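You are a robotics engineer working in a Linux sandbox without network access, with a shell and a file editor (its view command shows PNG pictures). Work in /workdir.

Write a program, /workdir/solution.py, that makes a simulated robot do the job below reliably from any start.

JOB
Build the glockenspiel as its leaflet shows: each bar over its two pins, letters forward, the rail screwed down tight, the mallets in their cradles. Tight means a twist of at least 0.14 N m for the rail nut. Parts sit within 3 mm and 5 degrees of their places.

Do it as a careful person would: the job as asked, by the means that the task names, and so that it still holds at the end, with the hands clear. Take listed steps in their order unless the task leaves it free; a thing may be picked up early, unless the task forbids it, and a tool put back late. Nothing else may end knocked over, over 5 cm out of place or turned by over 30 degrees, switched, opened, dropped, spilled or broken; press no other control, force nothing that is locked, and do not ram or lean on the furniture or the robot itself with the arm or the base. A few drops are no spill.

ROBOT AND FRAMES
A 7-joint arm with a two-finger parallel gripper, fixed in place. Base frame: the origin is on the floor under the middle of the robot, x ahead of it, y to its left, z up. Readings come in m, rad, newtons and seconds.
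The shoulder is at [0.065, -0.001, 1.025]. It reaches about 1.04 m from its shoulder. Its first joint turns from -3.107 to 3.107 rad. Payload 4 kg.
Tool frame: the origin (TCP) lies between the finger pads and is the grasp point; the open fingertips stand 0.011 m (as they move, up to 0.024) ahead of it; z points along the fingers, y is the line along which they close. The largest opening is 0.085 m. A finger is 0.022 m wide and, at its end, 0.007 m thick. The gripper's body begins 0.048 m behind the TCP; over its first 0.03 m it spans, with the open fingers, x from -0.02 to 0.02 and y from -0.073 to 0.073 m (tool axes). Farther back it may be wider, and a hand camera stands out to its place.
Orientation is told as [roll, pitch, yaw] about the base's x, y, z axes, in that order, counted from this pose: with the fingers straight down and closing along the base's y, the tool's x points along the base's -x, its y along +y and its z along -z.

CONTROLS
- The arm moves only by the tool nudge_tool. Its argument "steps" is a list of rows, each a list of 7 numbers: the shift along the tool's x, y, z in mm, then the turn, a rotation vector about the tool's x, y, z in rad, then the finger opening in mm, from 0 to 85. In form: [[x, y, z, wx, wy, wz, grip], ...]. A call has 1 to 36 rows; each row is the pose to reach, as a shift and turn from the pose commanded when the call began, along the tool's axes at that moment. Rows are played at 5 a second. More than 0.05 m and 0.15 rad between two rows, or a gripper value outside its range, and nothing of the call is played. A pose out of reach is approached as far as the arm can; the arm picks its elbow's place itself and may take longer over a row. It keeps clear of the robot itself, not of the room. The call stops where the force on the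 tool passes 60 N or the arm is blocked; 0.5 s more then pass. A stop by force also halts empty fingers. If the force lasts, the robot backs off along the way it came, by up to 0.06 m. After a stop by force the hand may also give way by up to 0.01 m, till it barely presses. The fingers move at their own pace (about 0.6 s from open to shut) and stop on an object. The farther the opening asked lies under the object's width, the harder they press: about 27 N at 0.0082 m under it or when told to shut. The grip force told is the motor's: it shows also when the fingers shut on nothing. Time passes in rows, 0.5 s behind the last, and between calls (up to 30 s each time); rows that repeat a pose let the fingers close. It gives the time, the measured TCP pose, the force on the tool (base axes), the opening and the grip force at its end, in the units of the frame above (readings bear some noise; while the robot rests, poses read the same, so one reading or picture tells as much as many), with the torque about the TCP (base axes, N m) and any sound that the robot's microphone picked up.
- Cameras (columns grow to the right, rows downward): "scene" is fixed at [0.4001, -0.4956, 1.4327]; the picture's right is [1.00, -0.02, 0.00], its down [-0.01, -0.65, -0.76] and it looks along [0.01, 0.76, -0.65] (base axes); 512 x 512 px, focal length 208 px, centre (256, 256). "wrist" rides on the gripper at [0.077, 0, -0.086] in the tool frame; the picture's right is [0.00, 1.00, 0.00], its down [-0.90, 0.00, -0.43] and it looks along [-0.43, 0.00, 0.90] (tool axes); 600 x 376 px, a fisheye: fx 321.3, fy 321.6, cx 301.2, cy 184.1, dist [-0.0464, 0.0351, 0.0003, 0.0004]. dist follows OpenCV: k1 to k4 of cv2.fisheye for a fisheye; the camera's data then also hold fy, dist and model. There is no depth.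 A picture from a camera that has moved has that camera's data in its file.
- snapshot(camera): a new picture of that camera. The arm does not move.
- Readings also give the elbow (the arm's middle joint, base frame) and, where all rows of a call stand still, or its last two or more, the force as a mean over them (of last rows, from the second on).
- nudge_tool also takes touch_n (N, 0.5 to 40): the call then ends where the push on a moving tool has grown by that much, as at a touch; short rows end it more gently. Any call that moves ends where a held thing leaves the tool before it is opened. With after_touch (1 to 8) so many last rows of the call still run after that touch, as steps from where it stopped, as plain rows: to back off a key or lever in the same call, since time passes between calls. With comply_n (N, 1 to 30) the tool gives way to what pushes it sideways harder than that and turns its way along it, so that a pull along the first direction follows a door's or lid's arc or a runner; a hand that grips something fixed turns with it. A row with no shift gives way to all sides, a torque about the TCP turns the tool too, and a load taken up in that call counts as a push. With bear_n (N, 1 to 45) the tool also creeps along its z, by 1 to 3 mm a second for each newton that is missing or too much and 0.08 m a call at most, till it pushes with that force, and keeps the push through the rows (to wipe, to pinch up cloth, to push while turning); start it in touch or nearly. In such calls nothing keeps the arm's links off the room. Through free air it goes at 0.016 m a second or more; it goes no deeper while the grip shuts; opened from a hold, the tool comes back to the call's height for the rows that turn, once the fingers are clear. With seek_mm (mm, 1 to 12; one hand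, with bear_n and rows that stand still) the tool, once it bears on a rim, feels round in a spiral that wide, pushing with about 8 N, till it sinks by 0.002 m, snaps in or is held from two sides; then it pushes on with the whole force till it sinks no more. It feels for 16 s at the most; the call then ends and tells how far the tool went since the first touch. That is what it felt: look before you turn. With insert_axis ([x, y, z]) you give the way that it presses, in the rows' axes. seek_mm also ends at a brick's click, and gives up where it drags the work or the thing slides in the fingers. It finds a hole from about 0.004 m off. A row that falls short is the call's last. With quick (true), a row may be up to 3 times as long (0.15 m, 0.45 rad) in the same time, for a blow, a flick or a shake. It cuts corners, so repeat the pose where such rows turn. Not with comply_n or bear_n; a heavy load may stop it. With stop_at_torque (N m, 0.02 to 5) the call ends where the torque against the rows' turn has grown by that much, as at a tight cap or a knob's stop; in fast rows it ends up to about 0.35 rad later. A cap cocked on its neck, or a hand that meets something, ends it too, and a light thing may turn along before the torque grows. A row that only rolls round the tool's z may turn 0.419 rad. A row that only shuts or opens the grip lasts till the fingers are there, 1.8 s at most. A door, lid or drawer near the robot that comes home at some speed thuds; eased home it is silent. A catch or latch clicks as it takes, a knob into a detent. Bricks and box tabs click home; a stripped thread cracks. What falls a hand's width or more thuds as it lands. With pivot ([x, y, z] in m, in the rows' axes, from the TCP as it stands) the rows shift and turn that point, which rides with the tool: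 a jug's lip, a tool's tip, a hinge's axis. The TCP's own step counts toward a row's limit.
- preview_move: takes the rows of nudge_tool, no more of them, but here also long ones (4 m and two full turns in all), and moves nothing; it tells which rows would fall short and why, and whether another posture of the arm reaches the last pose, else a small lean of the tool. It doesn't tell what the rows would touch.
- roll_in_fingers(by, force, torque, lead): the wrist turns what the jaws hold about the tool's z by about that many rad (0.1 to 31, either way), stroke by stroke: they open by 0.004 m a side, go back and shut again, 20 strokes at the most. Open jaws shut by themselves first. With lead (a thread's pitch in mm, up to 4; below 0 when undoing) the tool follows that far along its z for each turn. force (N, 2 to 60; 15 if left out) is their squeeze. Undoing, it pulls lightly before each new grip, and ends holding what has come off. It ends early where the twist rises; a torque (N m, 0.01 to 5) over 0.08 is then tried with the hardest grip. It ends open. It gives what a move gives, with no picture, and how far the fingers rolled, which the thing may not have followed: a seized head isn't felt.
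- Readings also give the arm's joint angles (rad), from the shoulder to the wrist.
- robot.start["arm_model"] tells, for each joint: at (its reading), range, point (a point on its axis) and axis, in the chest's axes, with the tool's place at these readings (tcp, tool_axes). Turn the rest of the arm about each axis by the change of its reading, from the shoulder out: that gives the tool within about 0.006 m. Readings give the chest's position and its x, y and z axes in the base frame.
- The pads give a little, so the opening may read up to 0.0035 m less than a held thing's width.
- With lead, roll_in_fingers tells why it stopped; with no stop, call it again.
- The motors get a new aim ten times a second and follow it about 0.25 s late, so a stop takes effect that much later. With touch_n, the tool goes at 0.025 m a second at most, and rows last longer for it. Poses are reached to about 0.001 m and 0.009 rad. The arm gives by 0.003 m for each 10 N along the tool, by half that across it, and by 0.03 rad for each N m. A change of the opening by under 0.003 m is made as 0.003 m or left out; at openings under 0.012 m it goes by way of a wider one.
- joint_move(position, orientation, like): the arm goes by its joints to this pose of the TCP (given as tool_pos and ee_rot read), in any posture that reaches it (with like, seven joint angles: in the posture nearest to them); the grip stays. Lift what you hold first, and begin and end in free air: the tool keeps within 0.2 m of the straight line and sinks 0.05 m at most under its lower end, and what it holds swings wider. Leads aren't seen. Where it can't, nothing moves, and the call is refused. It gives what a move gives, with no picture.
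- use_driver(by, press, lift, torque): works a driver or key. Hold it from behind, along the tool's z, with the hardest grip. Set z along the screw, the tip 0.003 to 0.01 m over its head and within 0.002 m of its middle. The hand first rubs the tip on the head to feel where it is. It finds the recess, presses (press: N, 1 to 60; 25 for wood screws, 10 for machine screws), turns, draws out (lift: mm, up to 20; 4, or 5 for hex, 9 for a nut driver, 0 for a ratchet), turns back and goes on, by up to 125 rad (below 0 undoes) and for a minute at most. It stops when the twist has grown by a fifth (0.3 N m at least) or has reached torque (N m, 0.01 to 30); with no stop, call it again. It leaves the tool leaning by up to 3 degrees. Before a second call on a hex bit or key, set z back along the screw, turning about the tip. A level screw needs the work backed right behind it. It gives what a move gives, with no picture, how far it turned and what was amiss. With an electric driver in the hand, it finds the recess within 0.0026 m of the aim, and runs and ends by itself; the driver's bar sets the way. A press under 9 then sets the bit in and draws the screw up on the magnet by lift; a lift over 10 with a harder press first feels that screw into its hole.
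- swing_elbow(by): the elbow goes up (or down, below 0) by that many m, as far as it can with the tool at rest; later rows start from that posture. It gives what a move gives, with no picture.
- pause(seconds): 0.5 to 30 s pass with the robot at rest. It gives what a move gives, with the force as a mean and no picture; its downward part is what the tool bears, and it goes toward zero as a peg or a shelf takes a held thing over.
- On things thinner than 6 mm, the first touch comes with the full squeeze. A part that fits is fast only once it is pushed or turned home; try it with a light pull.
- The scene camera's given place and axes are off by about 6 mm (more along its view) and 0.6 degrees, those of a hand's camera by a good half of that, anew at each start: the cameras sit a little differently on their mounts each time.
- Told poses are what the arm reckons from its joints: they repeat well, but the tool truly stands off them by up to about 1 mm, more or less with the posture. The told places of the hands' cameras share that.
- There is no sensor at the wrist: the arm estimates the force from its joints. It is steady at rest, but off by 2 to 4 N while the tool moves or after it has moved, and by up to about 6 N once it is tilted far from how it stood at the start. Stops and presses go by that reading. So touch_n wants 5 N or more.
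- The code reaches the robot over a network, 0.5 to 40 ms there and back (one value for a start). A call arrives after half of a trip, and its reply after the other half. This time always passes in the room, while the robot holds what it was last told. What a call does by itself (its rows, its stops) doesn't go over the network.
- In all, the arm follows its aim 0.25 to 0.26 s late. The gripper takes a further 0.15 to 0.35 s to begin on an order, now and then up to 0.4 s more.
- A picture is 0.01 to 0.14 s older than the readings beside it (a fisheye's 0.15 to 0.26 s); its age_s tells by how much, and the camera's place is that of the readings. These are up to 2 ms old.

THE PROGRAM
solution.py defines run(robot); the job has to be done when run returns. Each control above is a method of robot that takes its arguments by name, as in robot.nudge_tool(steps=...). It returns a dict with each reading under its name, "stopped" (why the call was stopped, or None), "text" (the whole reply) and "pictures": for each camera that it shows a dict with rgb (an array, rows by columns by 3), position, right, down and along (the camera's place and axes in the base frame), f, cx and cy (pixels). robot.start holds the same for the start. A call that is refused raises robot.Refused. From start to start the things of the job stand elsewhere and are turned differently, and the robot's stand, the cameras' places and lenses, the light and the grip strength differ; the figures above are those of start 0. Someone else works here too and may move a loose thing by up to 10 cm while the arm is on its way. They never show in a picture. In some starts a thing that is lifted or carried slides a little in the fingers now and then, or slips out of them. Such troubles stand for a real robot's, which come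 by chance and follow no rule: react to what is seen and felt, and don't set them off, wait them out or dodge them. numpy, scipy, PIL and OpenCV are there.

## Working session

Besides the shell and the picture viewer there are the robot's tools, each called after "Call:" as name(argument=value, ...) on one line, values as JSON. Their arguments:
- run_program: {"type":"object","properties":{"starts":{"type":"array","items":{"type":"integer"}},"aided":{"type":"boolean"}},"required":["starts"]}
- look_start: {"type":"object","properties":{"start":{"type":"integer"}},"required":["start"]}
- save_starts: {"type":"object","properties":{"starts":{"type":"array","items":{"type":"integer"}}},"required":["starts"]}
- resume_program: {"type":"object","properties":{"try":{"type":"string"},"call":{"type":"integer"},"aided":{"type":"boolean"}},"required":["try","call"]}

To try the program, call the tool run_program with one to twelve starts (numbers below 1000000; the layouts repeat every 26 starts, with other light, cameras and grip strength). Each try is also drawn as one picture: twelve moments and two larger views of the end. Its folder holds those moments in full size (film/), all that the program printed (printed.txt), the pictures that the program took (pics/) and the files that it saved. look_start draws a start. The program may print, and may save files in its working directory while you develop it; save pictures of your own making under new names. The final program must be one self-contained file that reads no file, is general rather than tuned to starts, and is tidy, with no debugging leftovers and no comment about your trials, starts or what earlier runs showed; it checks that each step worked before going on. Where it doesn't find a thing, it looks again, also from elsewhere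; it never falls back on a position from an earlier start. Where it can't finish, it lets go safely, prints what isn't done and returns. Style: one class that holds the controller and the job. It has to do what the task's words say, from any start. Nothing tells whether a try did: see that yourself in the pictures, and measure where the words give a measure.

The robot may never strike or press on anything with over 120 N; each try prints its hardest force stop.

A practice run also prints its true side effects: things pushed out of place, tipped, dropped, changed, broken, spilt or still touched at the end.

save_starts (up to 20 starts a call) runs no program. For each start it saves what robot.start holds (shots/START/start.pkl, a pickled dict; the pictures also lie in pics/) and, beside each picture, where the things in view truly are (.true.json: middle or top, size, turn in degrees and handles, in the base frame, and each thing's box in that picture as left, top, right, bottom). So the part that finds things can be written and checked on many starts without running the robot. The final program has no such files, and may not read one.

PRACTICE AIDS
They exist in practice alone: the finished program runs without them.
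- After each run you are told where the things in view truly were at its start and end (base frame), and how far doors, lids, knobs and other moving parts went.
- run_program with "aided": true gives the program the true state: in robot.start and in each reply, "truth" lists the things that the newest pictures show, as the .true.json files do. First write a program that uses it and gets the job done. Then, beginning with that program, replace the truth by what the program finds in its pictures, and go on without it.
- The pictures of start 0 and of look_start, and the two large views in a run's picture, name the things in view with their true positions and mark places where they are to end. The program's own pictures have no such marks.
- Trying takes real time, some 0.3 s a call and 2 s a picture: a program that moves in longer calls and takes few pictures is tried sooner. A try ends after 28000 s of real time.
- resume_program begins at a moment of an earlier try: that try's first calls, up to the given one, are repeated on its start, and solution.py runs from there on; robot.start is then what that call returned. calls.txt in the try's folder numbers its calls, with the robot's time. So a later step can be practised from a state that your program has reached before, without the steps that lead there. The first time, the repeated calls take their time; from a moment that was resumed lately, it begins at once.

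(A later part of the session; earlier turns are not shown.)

```bash
cd /workdir/dev && wc p4_job.py && head -c 29000 p4_job.py
```

```text
  443  3036 24682 p4_job.py

    # ---------------------------------------------------------------- taking a part

    def strain(self, tool):
        """How awkward a pose is for the arm; infinite if it cannot take it."""
        if not self.reachable(tool):
            return np.inf
        return (tilt_of(tool) + 0.1 * abs(wrap(yaw_of(tool) - self.bearing(tool[:3, 3])))
                + 15 * max(0, self.stretch(tool) - EASY_STRETCH))

    def effort(self, tool, opening, obstacles):
        """The strain of a pose, and more where the hand has little room; infinite if it has none."""
        strain = self.strain(tool)
        if strain == np.inf:
            return strain
        boxes = placed(tool, hand_boxes(opening))
        room, to_leaflet = clearance(boxes, obstacles[:-1]), clearance(boxes, obstacles[-1:])
        if room < 0.4 * MM or to_leaflet < -9 * MM:
            return np.inf
        return strain + 100 * max(0, 4 * MM - room) + 20 * max(0, 15 * MM - to_leaflet) + 200 * max(0, 3 * MM - to_leaflet)

    def choose_seat(self, part, held, seats, obstacles):
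        """The cost of the easiest of some seats for a part that is held so, and that seat."""
        least, best, back = np.inf, part.seat, inv(held)
        for bound, extra, seat in sorted(((extra + self.strain(self.frame @ seat @ back), extra, seat)
                                          for extra, seat in seats), key=lambda way: way[0]):
            if bound >= least:
                break
            cost = extra + self.effort(shifted(self.frame @ seat @ back, part.hover * UP), part.width + 7 * MM, obstacles)
            if cost < least:
                least, best = cost, seat
        return least, best

    def choose_grip(self, part, grips, seats):
        """The tool's pose in the part's axes, and the opening, that suit both taking it and one of the seats."""
        obstacles, least, best = self.obstacles(part), np.inf, None
        for bound, extra, grip in sorted(((extra + self.strain(part.pose @ grip), extra, grip) for extra, grip in grips),
                                         key=lambda way: way[0]):
            if bound >= least:
                break
            tools = [shifted(part.pose @ grip, high * UP) for high in (0, APPROACH)]
            extra += sum(np.all(np.less(gap(tools[0], snag), (15 * MM, 0.35))) for snag in part.snags)
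            cost, opening = min((extra + narrow + max(self.effort(tool, part.width + spare, obstacles) for tool in tools),
                                 part.width + spare) for narrow, spare in ((0, 13 * MM), (0.15, 8 * MM), (0.4, 5 * MM)))
            if cost < least:
                cost += self.choose_seat(part, inv(grip), seats, obstacles)[0]
            if cost < least:
                least, best = cost, (grip, opening)
        return best

    def lay_bys(self, part):
        """Free places across the mats, as seats for a part; the more room round one, the less it costs."""
        obstacles, seats = self.obstacles(part), []
        for mat, x, y, yaw in product(self.mats, (-0.02, 0.02), np.linspace(0, 0.09, 7), (-0.25, 0, 0.25)):
            spot = mat @ flat((x, y, MAT[2] + part.half[2]), yaw)
            margins = sum(clearance([(spot, part.half + (10 * MM, wide * MM, 0))], obstacles) > 0 for wide in (6, 18, 30))
            seats += [(2 / margins, inv(self.frame) @ spot @ flat((0, 0, 0), turn)) for turn in (0, np.pi) if margins]
        return seats

    def errands(self, part):
        """What may be done with a part, the most useful first, each with the grips and the seats for it.
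        A bar that lies askew is laid across a mat; one that lies face down is tipped over there."""
        if not part.face_down:
            yield self.put, part.grips, part.seats
        if part.kind == 'bar':
            spots, obstacles, foot = self.lay_bys(part), self.obstacles(part), pose((part.length / 2, 0, 0))
            if part.face_down:
                stands = [(cost + 4 * angle, spot @ foot @ pose(turn=(0, angle, 0)) @ inv(foot) @ pose(turn=np.pi * axis))
                          for (cost, spot), angle, axis in product(spots, (1.2, 1.3, 1.4), np.eye(3)[:2])]
                grips = [(self.choose_seat(part, inv(grip), stands, obstacles)[0], grip) for grip in part.end_grips]
                yield self.tip_over, grips, stands
                spots = [(cost + min(extra + self.effort(self.frame @ spot @ grip, part.width + 11 * MM, obstacles)
                                     for extra, grip in grips), spot) for cost, spot in spots]
            yield self.lay_down, part.grips, spots

    def slides(self, part):
        """Ways to slide a part to where it can be gripped: each a cost, the pose of the shut fingers
        behind the part or on its top, which of the two it is, and the shift."""
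        def pushing(tool, by):
            return max(self.effort(shifted(tool, share * by + 2 * MM * UP), 0.0, obstacles) for share in (0, 0.3, 0.7, 1))

        obstacles, level = self.obstacles(part), flat(part.pose[:3, 3], yaw_of(part.pose))
        least = min(clearance([(shifted(level, MM * UP), part.half)], obstacles), 0) - MM
        front = min(apply(inv(self.frame), level[:3, 3])[1], -0.15) - 5 * MM
        for angle in np.arange(8) * np.pi / 4:
            way = level @ flat((0, 0, 0), angle)
            for distance in np.arange(15, 125, 10) * MM:
                there = shifted(level, distance * way[:3, 0])
                if (clearance([(shifted(there, MM * UP), part.half)], obstacles) < least
                        or apply(inv(self.frame), there[:3, 3])[1] < front):
                    break
                if any(self.effort(there @ grip, part.width + 11 * MM, obstacles) < 2.5 for _, grip in part.grips):
                    by, spots = (distance + 6 * MM) * way[:3, 0], [(0, 0, part.half[2])]
                    if part.kind == 'nut' or abs(np.sin(2 * angle)) < 0.5:
                        back = part.half[round(abs(np.sin(angle)))] + 15 * MM
                        spots += [(-back, side, MM - part.half[2]) for side in (0, -5 * MM, 5 * MM)]
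                    for on_top, group in ((True, spots[:1]), (False, spots[1:])):
                        tools = [way @ pose(spot) @ grip_at(0, 0, turn, lean, 0.0)
                                 for spot, turn, lean in product(group, np.arange(16) * np.pi / 8, (0, 0.3, 0.6, 0.9))
                                 if on_top or abs(np.sin(2 * turn)) < 0.5]
                        for cost, tool in sorted(((pushing(tool, by), tool) for tool in tools), key=lambda way: way[0])[:1]:
                            yield cost + 10 * distance + on_top, tool, on_top, by
                    break

    def slide(self, part):
        """Pushes or draws a part that cannot be gripped to a freer spot, by another way if one has failed."""
        ways = sorted((way for way in self.slides(part) if way[0] < np.inf), key=lambda way: way[0])
        print('   slides', [(round(float(w[0]), 1), w[2], np.round(w[3] @ self.frame[:3, :2] * 1e3).tolist()) for w in ways])  # DEV
        if ways:
            _, tool, on_top, by = ways[sum(gap(part.pose, other)[0] < 8 * MM for other in part.stuck) % len(ways)]
            part.stuck.append(part.pose)
            self.travel(shifted(tool, APPROACH * UP), 0.0)
            self.lower(self.rows(self.aim, shifted(tool, -5 * MM * UP * on_top), 0.003))
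            if on_top:
                self.move(shifted(self.aim, by), step=0.004, bear_n=9)
            else:
                self.move(shifted(self.aim, 2 * MM * UP * bool(self.reading['stopped'])))
                self.move(shifted(self.aim, by), step=0.004, touch_n=14)
                self.move(shifted(self.aim, -3 * MM * unit(by)))
            part.pose = shifted(part.pose, (self.tool - tool)[:3, 3] * (1, 1, 0))

    def plan(self, part):
        """The best errand that a grip allows, its seats, that grip and the opening; else the part is pushed."""
        for errand, grips, seats in self.errands(part):
            way = self.choose_grip(part, grips, seats)
            if way:
                return errand, seats, *way
        self.slide(part)
        raise Setback('there was no room for the fingers')

    def approach(self, part):
        """Brings the open fingers over a part and makes sure that it still lies there. Returns the plan."""
        for _ in range(3):
            errand, seats, grip, opening = self.plan(part)
            self.travel(shifted(part.pose @ grip, APPROACH * UP), opening)
            view = self.look()
            slack = (2, 2, 0, 0, 0, 0) if part.kind == 'nut' else (4, 4, 0, 0, 0, 40)
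            place = self.fit([view], part.outline, part.pose, slack, (10, 7, 5, 3, 2, 1.5))[0]
            mark = self.likeness(view, part, place)
            print(part.name, 'seen', errand.__name__, fmt(inv(self.frame) @ place), round(mark, 2), 'tool', fmt(inv(self.frame) @ self.tool), opening)  # DEV
            if mark < 0.5:
                break
            distance, angle = gap(part.pose, place)
            part.pose = place
            if distance < 7 * MM and angle < 0.15:
                return errand, seats, grip
        raise Setback('it is not where it was')

    def lower(self, poses, force=6.0):
        """Goes down through poses until the hand touches. Returns how far it is still above the last."""
        self.play(poses, touch_n=force)
        return self.tool[2, 3] - poses[-1][2, 3]

    def holding(self):
        return self.reading['gripper_force'] > 8 and -3.6 * MM < self.reading['width'] - self.part.width < 3 * MM

    def pick(self, part, grip):
        tool = part.pose @ grip
        self.move(shifted(tool, APPROACH * 0.6 * UP), step=0.01, rest=0)
        short = self.lower(self.rows(self.aim, tool, 0.004) + [tool] * 2)
        if short > 2 * MM:
            short = self.lower(self.rows(self.aim, tool, 0.002) + [tool] * 2)
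        if short > {'nut': 5, 'rail': 4}.get(part.kind, 2) * MM:
            part.snags.append(tool)
            raise Setback('the fingers met something on their way down')
        if self.reading['stopped']:
            self.move(shifted(self.aim, 1.5 * MM * UP))
        self.set_fingers(0.0)
        self.part, self.held = part, inv(self.tool) @ part.pose
        self.held[1, 3] = 0
        print('   gripped', self.reading['width'], self.reading['gripper_force'], fmt(grip @ inv(self.tool) @ part.pose), round(short * 1e3, 1))  # DEV
        if not self.holding():
            raise Setback('the fingers did not close on it')
        self.carry(shifted(self.aim, 20 * MM * UP), step=0.007)

    def carry(self, tool, **options):
        why = self.move(tool, rest=2, **options)
        if why or not self.holding():
            raise Setback(why or 'it slipped out of the fingers')

    def lay_down(self, part, seats):
        """Lowers the held part onto one of these spots and lets it go."""
        tool = self.frame @ self.choose_seat(part, self.held, seats, self.obstacles())[1] @ inv(self.held)
        self.travel(shifted(tool, 20 * MM * UP))
        self.lower(self.rows(self.aim, tool, 0.003))
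        state(self, '   laid')  # DEV
        self.release()

    def tip_over(self, part, seats):
        """Stands the held bar on its far end, past the upright, and lets it fall on its back."""
        self.lay_down(part, seats)
        upright = part.pose[:3, 0] * np.sign(part.pose[2, 0])
        foot = part.pose[:3, 3] - upright * part.length / 2
        part.pose = flat(foot + BAR_HEIGHT / 2 * UP, np.arctan2(upright[1], upright[0])) @ pose((part.length / 2, 0, 0))

    # ---------------------------------------------------------------- seating a part

    def check_hold(self, view):
        """Measures how the part lies in the fingers, where it may have slid."""
        part, fits = self.part, []
        slack = {'nut': (2, 2, 1, 60, 60, 0), 'mallet': (6, 1, 2, 0, 80, 20)}.get(part.kind, (5, 1, 2, 15, 80, 20))
        for slide, pitch in product((0, -6 * MM, 6 * MM, -13 * MM, 13 * MM), (0, -0.1, 0.1) if part.kind != 'nut' else (0,)):
            guess = view['tool'] @ pose((0, 0, 0.02), (0, pitch, 0)) @ pose((slide, 0, -0.02)) @ self.held
            place = self.fit([view], part.outline, guess, slack)[0]
            fits.append((self.agreement(view, part, place) - 0.08 * bool(fits), place))
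            if fits[-1][0] > 0.8:
                break
        mark, place = max(fits, key=lambda fit: fit[0])
        print('   hold', fmt(inv(view['tool'] @ self.held) @ place), round(mark, 2), len(fits))  # DEV
        if mark < 0.5:
            raise Setback('it does not lie well in the fingers')
        self.held = inv(view['tool']) @ place
        return place

    def aim_at_seat(self, part, seats):
        """Brings the held part over its seat by sight, and returns the seat's pose."""
        seat, frame = self.choose_seat(part, self.held, seats, self.obstacles())[1], self.frame
        self.travel(shifted(frame @ seat, (part.hover + 10 * MM) * UP) @ inv(self.held))
        for _ in range(4):
            if not self.holding():
                raise Setback('it slipped out of the fingers')
            view = self.look()
            frame = self.follow_frame([view], bulk(part, self.check_hold(view)))
            cost, seat = self.choose_seat(part, self.held, seats, self.obstacles())
            if cost == np.inf:
                raise Setback('it cannot be seated the way it is held')
            target = shifted(frame @ seat, part.hover * UP) @ inv(self.held)
            distance, angle = gap(self.tool, target)
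            if distance < 3 * MM and angle < 0.03:
                return frame @ seat
            self.carry(target, step=0.005)
        raise Setback('it does not come to rest over its place')

    def descent(self, seat, high, low, step, wiggle=0.0, swing=0.0, about=(0, 0, 0), dip=0.0):
        """Tool poses that sink the held part between two heights over its seat. It circles by
        `wiggle`, swings about its point `about`, and that point hangs lowest by the angle `dip`."""
        poses, pivot = [], apply(seat, about)
        count = int(np.ceil((high - low) / step))
        for k, z in enumerate(np.linspace(high, low, count + 1)):
            share, phase = min(1, k / 2, (count - k) / 2), k * np.pi / 3
            shift = wiggle * share * np.array([np.cos(phase), np.sin(phase), 0]) + z * UP
            turn = swing * share * np.sin(phase) * UP + dip * np.cross(UP, unit(pivot - seat[:3, 3]))
            poses.append(pose(pivot + shift, turn) @ pose(-pivot) @ seat @ inv(self.held))
        return poses

    def sink(self, part, seat, wide):
        """Lowers the held part onto its pins, studs or cradles, circling that widely. Tells whether it went on."""
        if part.kind == 'bar':
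            short = self.lower(self.descent(seat, 12 * MM, 5.8 * MM, 0.8 * MM, 0.6 * wide))
            allowed = 1.8 * MM
        elif part.kind == 'mallet':
            short = self.lower(self.descent(seat, 13 * MM, 1 * MM, 1 * MM))
            allowed = 3 * MM
        elif part.kind == 'nut':
            short = self.lower(self.descent(seat, 13 * MM, 7 * MM, 0.35 * MM, wide), 5)
            allowed = 2 * MM
        else:
            near = (np.sign(self.held[0, 0]) * STUD_X, 0, 0)
            self.play(self.descent(seat, 21 * MM, 15.5 * MM, 0.3 * MM, 1.1 * wide, 0, near, 0.014)
                      + self.descent(seat, 15.2 * MM, 10 * MM, 0.3 * MM, 0, 0.01, near, 0.014), touch_n=9)
            state(self, '   rail')  # DEV
            short = np.inf if self.reading['stopped'] else self.lower(self.descent(seat, 11 * MM, 0.5 * MM, 1 * MM), 8)
            allowed = 12 * MM
        print('   sink', round(short * 1e3, 1), fmt(inv(seat) @ self.tool @ self.held), (self.reading['stopped'] or '')[:40])  # DEV
        return short < allowed

    def release(self):
        part = self.part
        part.pose = self.tool @ self.held
        self.set_fingers(part.width + 7 * MM)
        self.part = None
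        self.move(shifted(self.aim, 25 * MM * UP), step=0.008, rest=2)

    def put(self, part, seats):
        for wide in (0.8, 0.8, 1.3, 1.8):
            seat = self.aim_at_seat(part, seats)
            if self.sink(part, seat, wide * MM) and self.holding():
                self.release()
                return
            self.carry(shifted(seat, part.hover * UP) @ inv(self.held), step=0.004)
        raise Setback('it does not go onto its place')

    def offset(self, views, part):
        """How far the ends of a part are beside its seat and above it; infinite if it is not there."""
        others = [box for other in self.kit if other.done and other is not part and other.seat[2, 3] >= part.seat[2, 3]
                  for box in bulk(other, self.frame @ other.seat)]
        seat = self.follow_frame(views, bulk(part, self.frame @ part.seat)) @ part.seat
        slack = {'nut': (2, 2, 3, 50, 50, 0), 'mallet': (4, 2, 2, 0, 15, 20),
                 'rail': (3, 3, 3, 20, 15, 10), 'bar': (3, 3, 4, 15, 60, 30)}[part.kind]
        place, share = max((self.fit(views, part.outline, shifted(seat, high * UP), slack, (6, 4, 3, 2, 1.5), others)
                            for high in (0, 3 * MM, 6 * MM)[:3 if part.kind == 'nut' else 1]), key=lambda fit: fit[1])
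        ends = np.array([[-0.6], [0.6]]) * part.half * (1, 0, 0)
        errors = apply(place, ends) - apply(seat, ends)
        print('   sits', part.name, len(views), fmt(inv(seat) @ place), round(share, 2))  # DEV
        if share < 0.45:
            return np.inf, np.inf
        return np.linalg.norm(errors[:, :2], axis=1).max(), errors[:, 2].max()

    def sits(self, part, views=None):
        """Whether a part lies in its place; a nut may still stand high on its stud."""
        beside, above = self.offset(views or self.close_views(part, self.frame @ part.seat), part)
        return beside < 2.2 * MM and above < {'nut': 9.5, 'mallet': 6.5}.get(part.kind, 3.5) * MM

    # ---------------------------------------------------------------- screwing

    def choose_stroke(self, nut):
        """The tool poses of one clockwise stroke round a stud, as upright and as long as reach allows."""
        centre, obstacles = flat(apply(self.frame, nut.seat[:3, 3])), self.obstacles(nut)
        for lean, swing in ((0, 1.1), (0.15, 0.9), (0.3, 0.8), (0.45, 0.75), (0.6, 0.6), (0.75, 0.5)):
            for middle in self.bearing(centre[:3, 3]) + np.array([0, -0.3, 0.3]):
                stroke = [centre @ grip_at(0, -4 * MM, middle + turn, lean, nut.width)
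                          for turn in np.linspace(swing, -swing, round(16 * swing) + 1)]
                if all(self.stretch(tool) < 0.715 and self.effort(tool, 0.028, obstacles) < np.inf for tool in stroke):
                    return stroke, 2 * swing
        raise Failure(f'the {nut.name} is out of reach')

    def twist(self, nut, stroke):
        """Makes one stroke on a nut with the hardest grip. Counts the signs that the nut stood fast: the
        twist ends the stroke, and the pads ride over the nut's knurls, which changes the opening."""
        self.aim = blend(self.aim, self.tool, 0.6)
        self.play(stroke[:1] * 2)
        self.set_fingers(0.0)
        widths, count, stopped = [self.reading['width']], 4 if len(stroke) > 10 else 2, None
        if abs(widths[0] - nut.width) > 3.6 * MM:
            raise Setback('the fingers did not close on it')
        for first in range(1, len(stroke), count):
            stopped = self.play(stroke[first:first + count], stop_at_torque=TWIST)
            widths.append(self.reading['width'])
            if stopped:
                break
        self.log.append(f"{np.abs(np.diff(widths)).max() * 1e3:.1f}{'S' if stopped else ''}")  # DEV
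        self.set_fingers(0.029)
        self.move(stroke[0], rest=0)
        return bool(stopped) + int(np.abs(np.diff(widths)).max() > 0.35 * MM)

    def screw(self, nut):
        """Turns a nut until it stands fast stroke after stroke, and looks whether it is down on the rail."""
        stroke, angle = self.choose_stroke(nut)
        self.travel(shifted(stroke[0], APPROACH * UP), 0.03)
        if self.lower(self.rows(self.aim, stroke[0], 0.004) + stroke[:1]) > 3 * MM:
            raise Setback('the fingers met something on their way down')
        fast = 0
        self.log = []  # DEV
        for _ in range(int(8 * 2 * np.pi / angle)):
            signs = self.twist(nut, stroke)
            fast = fast + signs if signs else 0
            if fast >= 3:
                break
        print('   screw', round(angle, 2), round(len(self.log) * angle / 2 / np.pi, 1), *self.log)  # DEV
        self.move(shifted(self.aim, APPROACH * UP), step=0.01)
        if fast < 3 or self.offset(self.close_views(nut, self.frame @ nut.seat), nut)[1] > 1.5 * MM:
            raise Setback('it is not yet tight on the rail')

    # ---------------------------------------------------------------- the job

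    def set_down(self):
        """Puts a held part back where it was taken, or else onto what lies under it, and lifts the hand."""
        part = self.part
        if part is not None and self.holding():
            home = part.pose @ inv(self.held)
            with suppress(Setback):
                self.move(shifted(self.aim, 15 * MM * UP), step=0.005)
                self.travel(shifted(home, APPROACH * UP))
            self.lower(self.rows(self.aim, shifted(self.aim, (self.table - self.aim[2, 3]) * UP), 0.003))
        if part is not None:
            part.pose = flat((self.tool @ self.held)[:3, 3], yaw_of(self.tool @ self.held))
            self.part = None
            self.set_fingers(part.width + 8 * MM)
        self.rise(0.11)

    def install(self, part):
        """Takes a part to its place. After each setback it looks afresh where the part and the frame are."""
        for attempt in range(12):
            try:
                if attempt > 1:
                    self.check_frame()
                near = part.pose is not None and gap(part.pose, self.frame @ part.seat)[0] < 20 * MM
                if not (near and self.sits(part)):
                    if attempt or near or part.pose is None or part.face_down or part.kind == 'nut':
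                        self.locate(part)
                    errand, seats, grip = self.approach(part)
                    self.pick(part, grip)
                    errand(part, seats)
                    if errand != self.put:
                        continue
                    if not self.sits(part, [self.look()] if part.kind in ('bar', 'nut') else None):
                        raise Setback('it does not sit in its place')
                if part.kind == 'nut':
                    self.screw(part)
                part.done = True
                return
            except Setback as why:
                print(f'The {part.name}: {why}.')
                self.set_down()
        raise Failure(f'the {part.name} could not be fitted')

    def complete(self, kind):
        """Installs all parts of a kind, and again those that a last look does not find in their places."""
        parts = [part for part in self.kit if part.kind == kind]
        for _ in range(3):
            for part in parts:
                if not part.done:
                    self.install(part)
            if kind in ('rail', 'nut'):
                return
            views = self.close_views(parts[0], self.frame @ parts[len(parts) // 2].seat)
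            for part in parts:
                part.done = self.sits(part, views)
            if all(part.done for part in parts):
                return
        raise Failure(f'the {kind}s do not stay in their places')

    def prepare(self):
        for _ in range(3):
            try:
                self.find_frame()
                self.calibrate()
                return self.take_stock()
            except Setback as why:
                print(f'Getting ready: {why}.')
                self.rise(0.25)
        raise Failure('the work cannot be made out')

    def rise(self, height):
        self.move(shifted(self.aim, UP * max(0, self.table + height - self.aim[2, 3])), step=0.015, rest=2)
        self.aim = self.tool

    def build(self):
        try:
            self.prepare()
            for kind in ('bar', 'rail', 'nut', 'mallet'):
                self.complete(kind)
        except (Setback, Failure, self.robot.Refused) as why:
            print(f'Stopped: {why}.')
        with suppress(Setback, self.robot.Refused):
            self.set_down()
            self.rise(0.2)
        missing = [part.name for part in self.kit if not part.done]
        print('Not done: ' + ', '.join(missing) + '.' if missing else 'The glockenspiel is built.')


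def run(robot):
    Builder(robot).build()
```

```bash
cd /workdir/dev && cat p2_find.py
```

```text
    # ---------------------------------------------------------------- finding things

    def overhead(self, view):
        """The picture laid flat on a plane just over the table, with a way back to places."""
        if 'overhead' not in view:
            eye, level = view['camera'][:3, 3], self.table + 15 * MM
            cell = max(eye[2] - level, 0.12) / 240
            steps = np.arange(-360, 361) * cell
            pixels = self.project(view, np.stack(np.broadcast_arrays(eye[0] + steps, eye[1] + steps[:, None], level), -1))
            image = self.sample(view['image'], pixels)

            def place(at, z):
                return eye + (np.r_[eye[:2] + (np.array(at) - 360) * cell, level] - eye) * (eye[2] - z) / (eye[2] - level)

            hsv = cv2.cvtColor(cv2.GaussianBlur(image, (0, 0), 1.0) + 2, cv2.COLOR_RGB2HSV)
            view['overhead'] = SimpleNamespace(
                cell=cell, place=place, hue=hsv[..., 0], saturation=hsv[..., 1], tones=np.log(image + 8),
                shade=np.log(image.mean(2) + 4), seen=self.visible(view, pixels))
        return view['overhead']

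    def blobs(self, view, hues, size, z):
        """Poses of patches that have about these hues and this length and width."""
        plan, found = self.overhead(view), []
        (length, width), low = size, hues[0]
        coloured = plan.seen & ((plan.hue - low) % 360 < hues[1] - low)
        disc = [cv2.getStructuringElement(cv2.MORPH_ELLIPSE, (2 * round(r / plan.cell) + 1,) * 2)
                for r in (min(width / 6, 6 * MM), min(width / 4, 8 * MM))]
        for least in (0.72, 0.56, 0.44, 0.36, 0.29, 0.22):
            mask = (coloured & (plan.saturation > least)).astype(np.uint8)
            mask = cv2.morphologyEx(cv2.morphologyEx(mask, cv2.MORPH_CLOSE, disc[0]), cv2.MORPH_OPEN, disc[1])
            for contour in cv2.findContours(mask, cv2.RETR_LIST, cv2.CHAIN_APPROX_SIMPLE)[0]:
                middle, sides, angle = cv2.minAreaRect(contour)
                long = max(sides) * plan.cell
                if not 0.7 * length < long < 1.2 * length:
                    continue
                moments = cv2.moments(contour)
                if not 0.55 * width < moments['m00'] * plan.cell ** 2 / long < 1.15 * width + 10 * MM:
                    continue
                yaw = np.radians(angle) + (sides[1] > sides[0]) * np.pi / 2
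                if width < 10 * MM:
                    across = np.array([-np.sin(yaw), np.cos(yaw)])
                    middle += across * (across @ (np.array([moments['m10'], moments['m01']]) / moments['m00'] - middle))
                missing = (length - long) / 2
                for along in (0, missing, -missing) if missing > 5 * MM else (0,):
                    guess = flat(plan.place(middle, z), yaw) @ pose((along, 0, 0))
                    if all(np.linalg.norm(guess[:3, 3] - other[:3, 3]) > 3 * MM for other in found):
                        found.append(guess)
        return found

    def ribbons(self, view, size, z):
        """Poses of pairs of straight edges of this length and width, for things on a like colour."""
        plan, found = self.overhead(view), []
        cell = np.linalg.norm(plan.place((1, 0), z) - plan.place((0, 0), z))
        slope = cv2.Scharr(plan.tones, -1, 1, 0) + 1j * cv2.Scharr(plan.tones, -1, 0, 1)
        grain = -(slope ** 2).sum(2) / ((np.abs(slope) ** 2).sum(2) + 3) * plan.seen
        length, half = round(size[0] / cell), round(size[1] / 2 / cell)
        for yaw in np.arange(0, np.pi, 0.02):
            turn = cv2.getRotationMatrix2D((360, 360), np.degrees(yaw), 1)
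            along = cv2.warpAffine((grain * np.exp(-2j * yaw)).real.astype(np.float32), turn, grain.shape)
            run = cv2.blur(along, (length, 2))
            score = np.minimum(np.roll(run, half, 0), np.roll(run, -half, 0))
            for row, column in np.argwhere((score > 0.25) & (score == cv2.dilate(score, np.ones((5, 41))))):
                found.append((score[row, column], plan.place(cv2.invertAffineTransform(turn) @ (column, row, 1), z), yaw))
        best = []
        for _, place, yaw in sorted(found, key=lambda entry: -entry[0]):
            if len(best) < 10 and all((np.abs(apply(inv(other), place)[:2]) > (20 * MM, 3 * MM)).any() for other in best):
                best.append(flat(place, yaw))
        return [guess @ pose((along, 0, 0)) for guess in best for along in (0, -10 * MM, 10 * MM)]

    def dark_spots(self, view, z):
        """Poses of dark round spots of a nut's size with a darker middle."""
        plan = self.overhead(view)
        fine, bore, body, around = (cv2.GaussianBlur(plan.shade, (0, 0), s * MM / plan.cell) for s in (1.2, 3, 6, 12))
        clear = cv2.erode(plan.seen.astype(np.uint8), np.ones((round(16 * MM / plan.cell),) * 2)) > 0
        score = np.sqrt(np.maximum(bore - fine, 0) * np.maximum(around - body + 0.02, 0)) * clear
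        rows, columns = np.nonzero((score == cv2.dilate(score, np.ones((11, 11)))) & (score > 0.03))
        return [flat(plan.place((columns[k], rows[k]), z + NUT_HEIGHT / 2) - UP * NUT_HEIGHT / 2)
                for k in np.argsort(-score[rows, columns])[:40]]

    def colours(self, view, place, xs, ys, z):
        """The colours at points of a thing; they are NaN where it is out of view."""
        pixels = self.project(view, apply(place, np.column_stack([a.ravel() for a in np.broadcast_arrays(xs, ys, z)])))
        return np.where(self.visible(view, pixels)[:, None], self.sample(view['image'], pixels) + 2, np.nan)

    def support(self, view, outline, place, hidden=()):
        """The points of an outline that are in view, in its own axes, and which have a clear edge."""
        points, _, offset, contrast, _ = self.edges(view, outline, place, 4, hidden)
        return apply(inv(place), points), (np.abs(offset) < 1.2) & (contrast > 4)

    def agreement(self, view, part, place):
        """How well a picture bears out a part's outline, its ends above all, from 0 to 1."""
        points, found = self.support(view, part.outline, place)
        if part.kind == 'nut':
            return found.sum() / (len(found) + 2)
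        ends = [found[side * points[:, 0] > part.half[0] - 19 * MM] for side in (1, -1)[:1 if part.kind == 'mallet' else 2]]
        ends = [end.mean() for end in ends if len(end) > 6]
        return (found.mean() + 2 * min(ends)) / 3 if ends else 0.0

    def shows(self, view, part, place):
        """Whether a picture takes in most of a part's place, from near by and from above."""
        sight = view['camera'][:3, 3] - place[:3, 3]
        seen = ~np.isnan(self.colours(view, place, np.linspace(-0.9, 0.9, 11) * part.half[0], 0, 0)[:, 0])
        enough = {'nut': seen.all(), 'mallet': seen[-1]}.get(part.kind, seen[0] or seen[-1]) and seen.mean() > 0.5
        return enough and np.linalg.norm(sight) < 0.45 and unit(sight)[2] > 0.6

    def likeness(self, view, part, place):
        """How much a picture looks like a part at a pose, from 0 to 1."""
        if part.kind == 'nut':
            angles, radii = np.arange(12) * np.pi / 6, np.array([[0.7], [5.2], [6.8], [8.4]]) * MM
            seen = self.colours(view, place, radii * np.cos(angles), radii * np.sin(angles), NUT_HEIGHT / 2)
            if np.isnan(seen[:12]).any():
                return 0.0
            low, face, high = np.nanpercentile(seen[12:].mean(1), [8, 50, 92])
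            bore, patchy = seen[:12].mean() / face, ((high - low) / face - 0.2) / 0.35
            flaws = [(bore - 0.4) / 0.4, min(patchy, 3 * bore), (hue_and_saturation(seen[12:])[1] - 0.33) / 0.2]
            return float(np.clip(1 - max(flaws), 0, 1))
        run = np.linspace(-0.4, 0.4, 15)[:, None] * part.length
        face = self.colours(view, place, run, np.array([-0.25, 0.25]) * part.width, min(part.half[2], part.width / 3))
        if np.isnan(face).all():
            return 0.0
        (hue, saturation), face = hue_and_saturation(face), np.nanmedian(face, 0)
        if (hue - part.hues[0] + 12) % 360 > part.hues[1] - part.hues[0] + 24 or saturation < 0.15:
            return 0.0
        if part.kind == 'mallet':
            spread = np.array([-4, 0, 4]) * MM
            plain = np.median(self.colours(view, place, HEAD_X + spread[:, None], spread, 0)) > 0.6 * face.mean()
        else:
            hole = STUD_X if part.kind == 'rail' else NODE * part.length
            holes = self.colours(view, place, [-hole, hole], 0, part.half[2])
            plain = (np.linalg.norm(holes - face, axis=1) < 0.3 * np.linalg.norm(face)).any()
        return self.agreement(view, part, place) * (0.3 if plain else 1)

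    def letter_end(self, views, part, place):
        """Toward 1 if a bar's letter is at its end toward -x, toward -1 if at the other, about 0 if none shows."""
        ink, run, across = [], np.linspace(0.34, 0.45, 9)[:, None] * part.length, np.linspace(-5, 5, 9) * MM
        for view in views:
            ends = np.array([self.colours(view, place, side * run, across, BAR_HEIGHT / 2) for side in (-1, 1)])
            if not np.isnan(ends).any():
                face = np.median(ends, (0, 1))
                plain, white = np.percentile(ends[..., np.argmin(face)], (30, 92), 1)
                ink.append((white - plain) / face.max())
        near, far = np.mean(ink, 0) if ink else (0, 0)
        return (near - far) / (near + far + 0.05)

    def guesses(self, view, part, astray):
        """Rough poses for a part. One that has gone astray may lie on the frame, at any of its heights."""
        heights = np.array([3, 16, 29, 42]) * MM + part.half[2] if astray else np.array([part.rest])
        size, eye, middle = (part.length, part.width), view['camera'][:3, 3], self.table + heights.mean()
        if part.kind == 'mallet' and not astray:
            yield from (mat @ pose((0, MAT_MALLET_Y, part.rest)) for mat in self.mats)
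            return
        found = self.dark_spots(view, middle) if part.kind == 'nut' else self.blobs(view, part.hues, size, middle)
        if astray and part.kind in ('rail', 'mallet'):
            found += self.ribbons(view, size, middle)
        for guess, z in product(found, self.table + heights):
            guess = shifted(guess, (eye - guess[:3, 3]) * (z - middle) / (eye[2] - middle))
            if z < self.table + 25 * MM or (np.abs(apply(inv(self.frame), guess[:3, 3])) < PLATE + 0.04)[:2].all():
                if part.kind == 'mallet':
                    yield from (guess @ flat((0, 0, 0), turn) @ pose((4 * MM, 0, 0)) for turn in (0, np.pi))
                else:
                    yield guess

    def judge(self, views, part, place):
        """A part's likeness over all pictures that show it; those that have it in their middle count most."""
        total, weight = 0.0, 0.1
        for view in views:
            if self.shows(view, part, place):
                nearby = self.fit([view], part.outline, place, (1.5, 1.5, 0.5, 0, 0, 10), (3, 2))[0]
                share = unit(apply(inv(view['camera']), place[:3, 3]))[2] ** 6
                total, weight = total + share * self.likeness(view, part, nearby), weight + share
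        return total / weight

    def search(self, views, part, astray=False):
        """The poses at which pictures show a part, with their likeness, the likeliest first."""
        found, tip, taken = [], 100 if astray else 10, self.others(part)
        for view in views:
            for guess in self.guesses(view, part, astray):
                if not self.shows(view, part, guess) or any(gap(guess, other)[0] < 8 * MM and mark > 0.8
                                                            for mark, other in found):
                    continue
                if part.kind != 'nut':
                    guess = self.fit([view], part.outline, guess, (8, 8, 5, tip / 2, tip / 2, 100))[0]
                elif self.likeness(view, part, guess) > 0.15:
                    guess = self.fit([view], part.outline, guess, (2, 2, 0, 0, 0, 0), (3, 2))[0]
                if self.likeness(view, part, guess) < 0.5:
                    continue
                showing = [other for other in views if other is view or self.shows(other, part, guess)]
                slack = {'nut': (3, 3, 3, 0, 0, 0), 'mallet': (5, 5, 4, 0, tip, 30)}.get(part.kind, (5, 5, 4, tip, tip, 30))
                starts = [guess] if astray else [guess, flat((*guess[:2, 3], self.table + part.rest), yaw_of(guess))]
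                for start, free in zip(starts, (1, (1, 1, 0, 0, 0, 1))):
                    place = self.fit(showing, part.outline, start, np.multiply(slack, free), (8, 6, 4, 3, 2)[not astray:])[0]
                    if not taken or clearance([(place, part.half * 0.5)], taken) > 0:
                        found.append((self.judge(views, part, place), place))
        return sorted(found, key=lambda entry: -entry[0])

    def find_leaflet(self, views):
        """The leaflet stands behind the frame; it matters only as a thing to keep clear of."""
        hidden, best = placed(self.frame, frame_boxes()), 0.1
        for x, y, yaw in product(np.linspace(-0.12, 0.12, 7), (0.135, 0.16, 0.185), (-0.05, 0.05)):
            place = self.fit(views, leaflet_outline, self.frame @ flat((x, y, 0), yaw), (20, 20, 0, 0, 0, 50),
                             (24, 14, 8, 4), hidden)[0]
            points, found = map(np.concatenate, zip(*(self.support(view, leaflet_outline, place, hidden) for view in views)))
            sides = points[:, 2] > MM
            share = np.prod([found[group].sum() / (group.sum() + 5) for group in (sides, ~sides)])
            if share > best:
                self.leaflet, best = place, share
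```

```bash
cd /workdir/dev && cat p3_cal.py; cat dbg.py; cat mk.sh an.sh sh.sh rs.sh py.sh; cat drop.py
```

```text
    # ---------------------------------------------------------------- getting ready

    def spot_frame(self, view):
        """The frame's pose, if a picture shows it."""
        fits = [self.fit([view], frame_outline, guess @ flat((0, 0, -PLATE[2]), turn), (15, 15, 15, 5, 5, 100),
                         (10, 6, 4, 3, 2, 1.5), self.on_frame(guess @ flat((0, 0, -PLATE[2]), turn)))
                for guess in self.blobs(view, (15, 45), 2 * PLATE[:2], self.table + PLATE[2]) for turn in (0, np.pi)]
        place, share = max(fits, key=lambda fit: fit[1], default=(None, 0))
        return flat(place[:3, 3], yaw_of(place)) if share > 0.75 else None

    def find_frame(self):
        """Looks round from high above the table."""
        for radius, lean in ((0.45, 0.65), (0.55, 0.8), (0.4, 0.4)):
            for bearing in np.radians([30, 0, 60, -30, 90]):
                tool = hand(self.shoulder + [radius * np.cos(bearing), radius * np.sin(bearing), 0.03], bearing, lean)
                angles = Rotation.from_matrix(tool[:3, :3] @ np.diag([-1.0, 1.0, -1.0])).as_euler('xyz')
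                self.reading = self.robot.joint_move(position=tool[:3, 3].tolist(), orientation=angles.tolist(),
                                                     like=[float(bearing), 0.2, 0, 1.6, 0, 0.8, 0])
                self.aim = self.tool
                self.move(tool, opening=0.085, rest=2)
                self.frame = self.spot_frame(self.look())
                if self.frame is not None:
                    return
        raise Setback('the frame is not to be seen')

    def calibrate(self):
        """Finds how the camera sits on the hand, from views of the frame that have to agree, and its colour cast."""
        sightings = []
        for eye, turn, lean in (((0, 60, 270), 0, 0.1), ((-40, 40, 200), 1.2, 0), ((10, 30, 205), 1.45, 0.55),
                                ((0, 60, 190), 0, 0), ((-10, 30, 205), -1.45, 0.55), ((40, 40, 200), -1.2, 0)):
            tool = hand((0, 0, 0), yaw_of(self.frame) + np.pi / 2 + turn, lean)
            tool = shifted(tool, apply(self.frame, np.array(eye) * MM) - (tool @ self.mount)[:3, 3])
            self.travel(shifted(tool, -1.2 * self.frame[:3, 1] * max(0, self.stretch(tool) - 0.71)))
            view = self.look()
            place, share = self.fit([view], frame_outline, self.frame, (8, 8, 8, 10, 10, 30), (16, 10, 6, 4, 3, 2, 1.5))
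            if share < 0.7:
                raise Setback('the frame is not where it was seen')
            sightings.append((view, place))
            self.frame = flat(place[:3, 3], yaw_of(place))
        points = np.array([(x, y, 0.025) for x in (-0.12, 0.12) for y in (-0.05, 0.07)])

        def misfit(p):
            trim, frame = pose(p[:3], p[3:6]), apply(flat(p[6:9], p[9]), points)
            errors = [apply(view['told'] @ trim @ inv(view['camera']) @ place, points) - frame for view, place in sightings]
            return np.r_[np.ravel(errors) / (0.8 * MM), p[:3] / (4 * MM), p[3:6] / 0.007]

        best = least_squares(misfit, np.r_[np.zeros(6), self.frame[:3, 3], yaw_of(self.frame)], x_scale=MM)
        if best.fun[:-6].std() > 1:
            raise Setback('the views of the frame do not agree')
        self.trim, self.frame, self.table = pose(best.x[:3], best.x[3:6]), flat(best.x[6:9], best.x[9]), best.x[8]
        wood = np.nanmedian(np.vstack([self.colours(view, place, np.linspace(-0.14, 0.14, 15)[:, None],
                                                    np.linspace(-0.1, -0.04, 7), PLATE[2]) for view, place in sightings]), 0)
        self.balance *= PLATE_COLOUR / wood * wood.sum() / PLATE_COLOUR.sum()

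    def survey(self, distance, shift):
        """Pictures of the whole table round the frame."""
        spots = [(120, -140), (330, -140), (330, 10), (330, 170), (120, 110),
                 (-120, 110), (-330, 170), (-330, 10), (-330, -140), (-120, -140)]
        views = [self.look_at(apply(self.frame, (x * MM * (1 + 3 * shift), y * MM + shift, 0)), distance, 8 * shift)
                 for x, y in spots]
        if self.leaflet is None:
            self.find_leaflet([view for view in views[2:8] if view])
        return [view for view in views if view]

    def take_stock(self):
        """Finds the parts and the mats under the bars, and gives each nut the nearer stud."""
        for distance, shift in SURVEYS:
            views = self.survey(distance, shift)
            for part in self.kit:
                for mark, place in self.search(views, part)[:1] if part.pose is None else ():
                    if mark > 0.45:
                        showing = [view for view in views if self.shows(view, part, place)]
                        self.note(showing, part, self.level(showing, part, place, 5 * MM))
                        self.mats = self.find_mats()
            if all(part.pose is not None for part in self.kit):
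                break
        left, right = (part for part in self.kit if part.kind == 'nut')
        if left.pose is not None and right.pose is not None and (right.pose - left.pose)[:3, 3] @ self.frame[:3, 0] < 0:
            left.pose, right.pose = right.pose, left.pose

    def find_mats(self):
        """The poses of the mats, from the row of bars on either side of the frame."""
        bars = [inv(self.frame) @ part.pose for part in self.kit if part.kind == 'bar' and part.pose is not None]
        rows = [np.array([bar for bar in bars if side * bar[0, 3] > 0]) for side in (-1, 1)]
        return [self.frame @ flat((*row[:, :2, 3].mean(0), 0), np.median(-np.arctan(row[:, 0, 0] / row[:, 1, 0])))
                @ pose((0, -MAT_BARS_Y, 0)) for row in rows if len(row) > 2]

    # ---------------------------------------------------------------- keeping track

    def note(self, views, part, place):
        """Takes a pose for a part, a bar's with its letter at the proper end if that is to be seen."""
        letter = self.letter_end(views, part, place) if part.kind == 'bar' else 1
        part.pose, part.face_down = place @ flat((0, 0, 0), np.pi * (letter < 0)), abs(letter) < 0.5

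    def close_views(self, part, place):
        """Three pictures of a place from different sides."""
        distance = 0.16 + 0.17 * part.length
        views = [self.look_at(place[:3, 3], distance, turn, slant) for turn, slant in ((0.9, 0.4), (-0.9, 0.4), (0, -0.4))]
        return [view for view in views if view]

    def level(self, views, part, place, within):
        """A part's pose as lying level on the table, a mat, its rest there or the plate, if it nearly does."""
        floors = [size[2] for under, size in [(self.frame, PLATE)] + [(mat, MAT) for mat in self.mats]
                  if (np.abs(apply(inv(under), place[:3, 3])) < size)[:2].all()]
        rests = [max(floors, default=0) + part.half[2]] + [part.rest] * (part.kind in ('bar', 'mallet'))
        height = place[2, 3] - self.table
        rest = min(rests, key=lambda rest: abs(rest - height))
        if abs(rest - height) > within or abs(place[2, 0]) * part.half[0] > within:
            return place
        place = flat((*place[:2, 3], self.table + rest), yaw_of(place))
        return self.fit(views, part.outline, place, (3, 3, 0, 0, 0, 30 * (part.kind != 'nut')), (5, 3, 2, 1.5))[0]

    def settle(self, views, part, place):
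        """The likeness and the pose of a part in close pictures: level, unless a free fit is clearly better."""
        slack = {'nut': (3, 3, 6, 120, 120, 0), 'mallet': (6, 5, 8, 0, 80, 60)}.get(part.kind, (6, 5, 8, 120, 100, 60))
        free = self.fit(views, part.outline, place, slack, (14, 10, 7, 5, 3, 2, 1.5))[0]
        if part.kind == 'mallet':
            free = flat(free[:3, 3], yaw_of(free)) @ pose(turn=(0, -np.arcsin(free[2, 0]), 0))
        level = self.level(views, part, free, 4.5 * MM)
        corners = box_points(part.half, 1)
        near = np.abs(apply(free, corners) - apply(level, corners))[:, 2].max() < (3 if part.kind == 'nut' else 1.5) * MM
        shares = [self.fit(views, part.outline, place, (0.1, 0.1, 0.1, 0, 0, 0), (2,))[1] for place in (free, level)]
        place = level if near or shares[0] < shares[1] + 0.06 else free
        return self.judge(views, part, place), place

    def examine(self, part, guess):
        """Looks closely whether a part lies at a pose or near it, and notes just how."""
        for _ in range(2):
            part.pose = guess
            views = self.close_views(part, guess)
            found = [self.settle(views, part, guess)] if views else [(0, guess)]
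            if found[0][0] < 0.75:
                found += [self.settle(views, part, place) for _, place in self.search(views, part, astray=True)[:2]]
            mark, place = max(found, key=lambda entry: entry[0])
            print(part.name, 'examined', fmt(inv(self.frame) @ place), np.round([f[0] for f in found], 2))  # DEV
            part.pose = None
            if mark < 0.5:
                return False
            self.note(views, part, place)
            if gap(guess, place)[0] < 30 * MM:
                break
            guess = part.pose
        return True

    def locate(self, part):
        """Finds a part anew: where it last was, round that place, or anywhere on the table."""
        def sweeps():
            if last is not None:
                middle = np.r_[last[:2, 3], self.table]
                views = [self.look_at(middle + self.frame[:3, :3] @ by, 0.27, turn)
                         for by, turn in (((0, -0.06, 0), 0), ((-0.07, 0.04, 0), 0.4), ((0.07, 0.04, 0), -0.4))]
                yield [view for view in views if view]
            for distance, shift in SURVEYS:
                yield self.survey(distance, shift)

        last = part.pose
        if last is not None and self.examine(part, last):
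            return
        for views in sweeps():
            if any(mark > 0.4 and self.examine(part, place) for mark, place in self.search(views, part, astray=True)[:2]):
                return
        raise Failure(f'the {part.name} is not to be seen')

    def on_frame(self, frame):
        """Boxes round the parts that are in their places; those of bars take in the pins."""
        return [box for part in self.kit if part.done
                for box in bulk(part, frame @ part.seat) + [(frame @ part.seat, np.r_[part.half[0], 3 * MM, 8 * MM])] * (part.kind == 'bar')]

    def follow_frame(self, views, hidden=()):
        """The frame is loose, so its pose is renewed from each picture that aims a part at it."""
        hidden = [*hidden, *self.on_frame(self.frame)]
        place, share = self.fit(views, frame_outline, self.frame, (3, 3, 0.7, 1.5, 1.5, 15), (10, 6, 4, 3, 2, 1.5), hidden)
        print('   frame', fmt(inv(self.frame) @ place), round(share, 2))  # DEV
        if share < 0.45:
            raise Setback('the frame is not where it was')
        self.frame = flat((*place[:2, 3], self.table), yaw_of(place))
        return place

    def check_frame(self):
        """Looks from high above whether the frame still stands where it stood."""
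        view = self.look_at(self.frame[:3, 3], 0.34)
        place = view and self.spot_frame(view)
        if place is not None:
            self.frame = flat((*place[:2, 3], self.table), yaw_of(place))


import pickle, time
def fmt(a):
    e=Rotation.from_matrix(a[:3,:3]).as_euler('xyz')
    return f"{np.round(a[:3,3]*1e3,2)} {np.round(np.degrees(e),2)}"
def draw(b,view,things,scale=2):
    im=cv2.resize((255*(view['image'][...,::-1]/255)**0.7).astype(np.uint8),None,fx=scale,fy=scale,interpolation=cv2.INTER_CUBIC)
    for outline,place in things:
        P=apply(place,outline(apply(inv(place),view['camera'][:3,3]))[:,:3])
        for u in b.project(view,P):
            u=(u+.5)*scale-.5
            if abs(u).max()<5000: cv2.circle(im,(int(u[0]*16),int(u[1]*16)),12,(0,255,0),-1,cv2.LINE_AA,4)
    return im
def state(b,tag=''):
    r=b.reading
    print(tag,'t',r['time_s'],'tool',fmt(inv(b.frame)@b.tool) if b.frame is not None else r['tool_pos'],'F',r.get('mean force',r['ft_force']),'T',r['ft_torque'],'w',r['width'],r['gripper_force'],(r['stopped'] or '')[:90],[l for l in r['text'].split('\n') if ':' not in l or l.startswith(('sound','heard','roll'))])

import hashlib, inspect
LOG=[]
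_look=Builder.look
def _logged(self):
    r=self.robot.snapshot(camera='wrist'); v=self.view_of(r['pictures']['wrist'])
    tags=[f.function for f in inspect.stack(0)[1:6] if f.function not in('<listcomp>','build','run')]
    LOG.append(dict({k:x for k,x in v.items() if k not in('rgb','image')},md5=hashlib.md5(np.ascontiguousarray(v['rgb']).tobytes()).hexdigest(),tags=tags,truth=r.get('truth'),
        frame=self.frame,trim=self.trim,held=None if self.part is None else self.held.copy(),part=getattr(self.part,'name',None),t=self.reading['time_s'],
        poses={p.name:p.pose for p in self.kit},done=[p.name for p in self.kit if p.done],leaflet=self.leaflet,mats=list(self.mats),balance=self.balance.copy()))
    return v
Builder.look=_logged
_print=print
OUT=open('dev.txt','w') if __name__!='sol_off' else None
def print(*a):
    _print(f"{B[0].reading['time_s']:.0f}|{len(LOG)-1}",*a,file=OUT,flush=True) if B else _print(*a)
B=[]
def run(robot):
    np.set_printoptions(suppress=True,linewidth=200)
    B.append(Builder(robot))
    try: B[0].build()
    finally: pickle.dump(LOG,open('log.pkl','wb')); _print('left',[p.name for p in B[0].kit if not p.done])
def resumed(robot,run,i):
    np.set_printoptions(suppress=True,linewidth=200)
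    s=int(run.split('start')[-1]); st=pickle.load(open(f'/workdir/shots/{s%26}/start.pkl','rb'))
    robot.start.setdefault('arm_model',st['arm_model'])
    b=Builder(robot); B.append(b); LL=pickle.load(open(f'/workdir/runs/{run}/log.pkl','rb')); v=LL[i]
    b.frame=v['frame']; b.trim=v['trim']; b.table=b.frame[2,3]; b.leaflet=v['leaflet']; b.held=v['held']
    for p in b.kit:
        p.pose=v['poses'][p.name]; p.done=p.name in v['done']
        if p.name==v['part']: b.part=p; b.opening=0.0
    v0=[v for v in LL if v['tags'][0]=='approach'][0]
    if 'mats' in v: b.mats=v['mats']; b.balance=v['balance']
    else:
        keep=[p.pose for p in b.kit]
        for p in b.kit: p.pose=v0['poses'][p.name]
        b.mats=b.find_mats()
        for p,k in zip(b.kit,keep): p.pose=k
    return b
#!/bin/bash
# mk.sh extra files... : builds solution.py
cd /workdir/dev
(cat p0_head.py; echo; echo; cat p1_motion.py; echo; for f in p2_find.py p3_cal.py "$@"; do cat $f; echo; done) > ../solution.py
python -c "import ast;ast.parse(open('/workdir/solution.py').read())"
#!/bin/bash
for r in /workdir/runs/$1; do f=$r/dev.txt; [ -f $f ] || f=$r/printed.txt; echo "== $(basename $r)"; grep -E "The |Stopped|SHORT|screw|Not done|Trace|Error" $f | sed "s/ 0.0 \(0.0 \)*/ .. /g; s/the arm stopped on its way: //; s/; the commanded.*//" | cut -c1-${2:-150} | awk -F'|' '{k=$2; sub(/^[0-9]+ /,"",k); if(k!=p) print; p=k}'; done
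#!/bin/bash
# sh.sh RUN from to [width]
awk -F'|' -v a=$2 -v b=$3 '{split($2,x," "); if (x[1]>=a && x[1]<=b) print $2}' /workdir/runs/$1/dev.txt | grep -v "   frame" | sed 's/  */ /g; s/\[ /[/g; s/0000000[0-9]*//' | cut -c1-${4:-150}
#!/bin/bash
# rs.sh RUN view parts [extra files]: prepares a resume experiment and prints the call number
cd /workdir/dev; echo "$1,$2,$3" > case.txt; ./mk.sh p4_job.py dbg.py $4 exp10.py; grep snapshot ../runs/$1/calls.txt | sed -n "$(($2+1))p"
#!/bin/bash
cd /workdir/dev; (echo "from t_set import *"; echo "import builtins; P=builtins.print; np.set_printoptions(precision=2)"; cat) > /tmp/a_$$.py; PYTHONPATH=/workdir/dev:$PYTHONPATH python -W ignore /tmp/a_$$.py; rm /tmp/a_$$.py
_play=Builder.play; DROPS={}; RNG=np.random.default_rng(int(time.time()))
def _dropping(self,poses,opening=None,**k):
    p=self.part
    if p is not None and len(poses)>8 and [f.function for f in inspect.stack(0)[1:4]]==['move','travel','aim_at_seat']:
        n=DROPS.setdefault(p.name,int(RNG.random()<0.25) if p.kind=='bar' else 1)
        if n:
            DROPS[p.name]-=1; j=int(RNG.integers(1,len(poses)-3)); _play(self,poses[:j]); _play(self,poses[j:j+5]+poses[j:j+5][-1:],p.width+0.02); self.set_fingers(0.0)
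            return 'TEST DROP'
    return _play(self,poses,opening,**k)
Builder.play=_dropping
```

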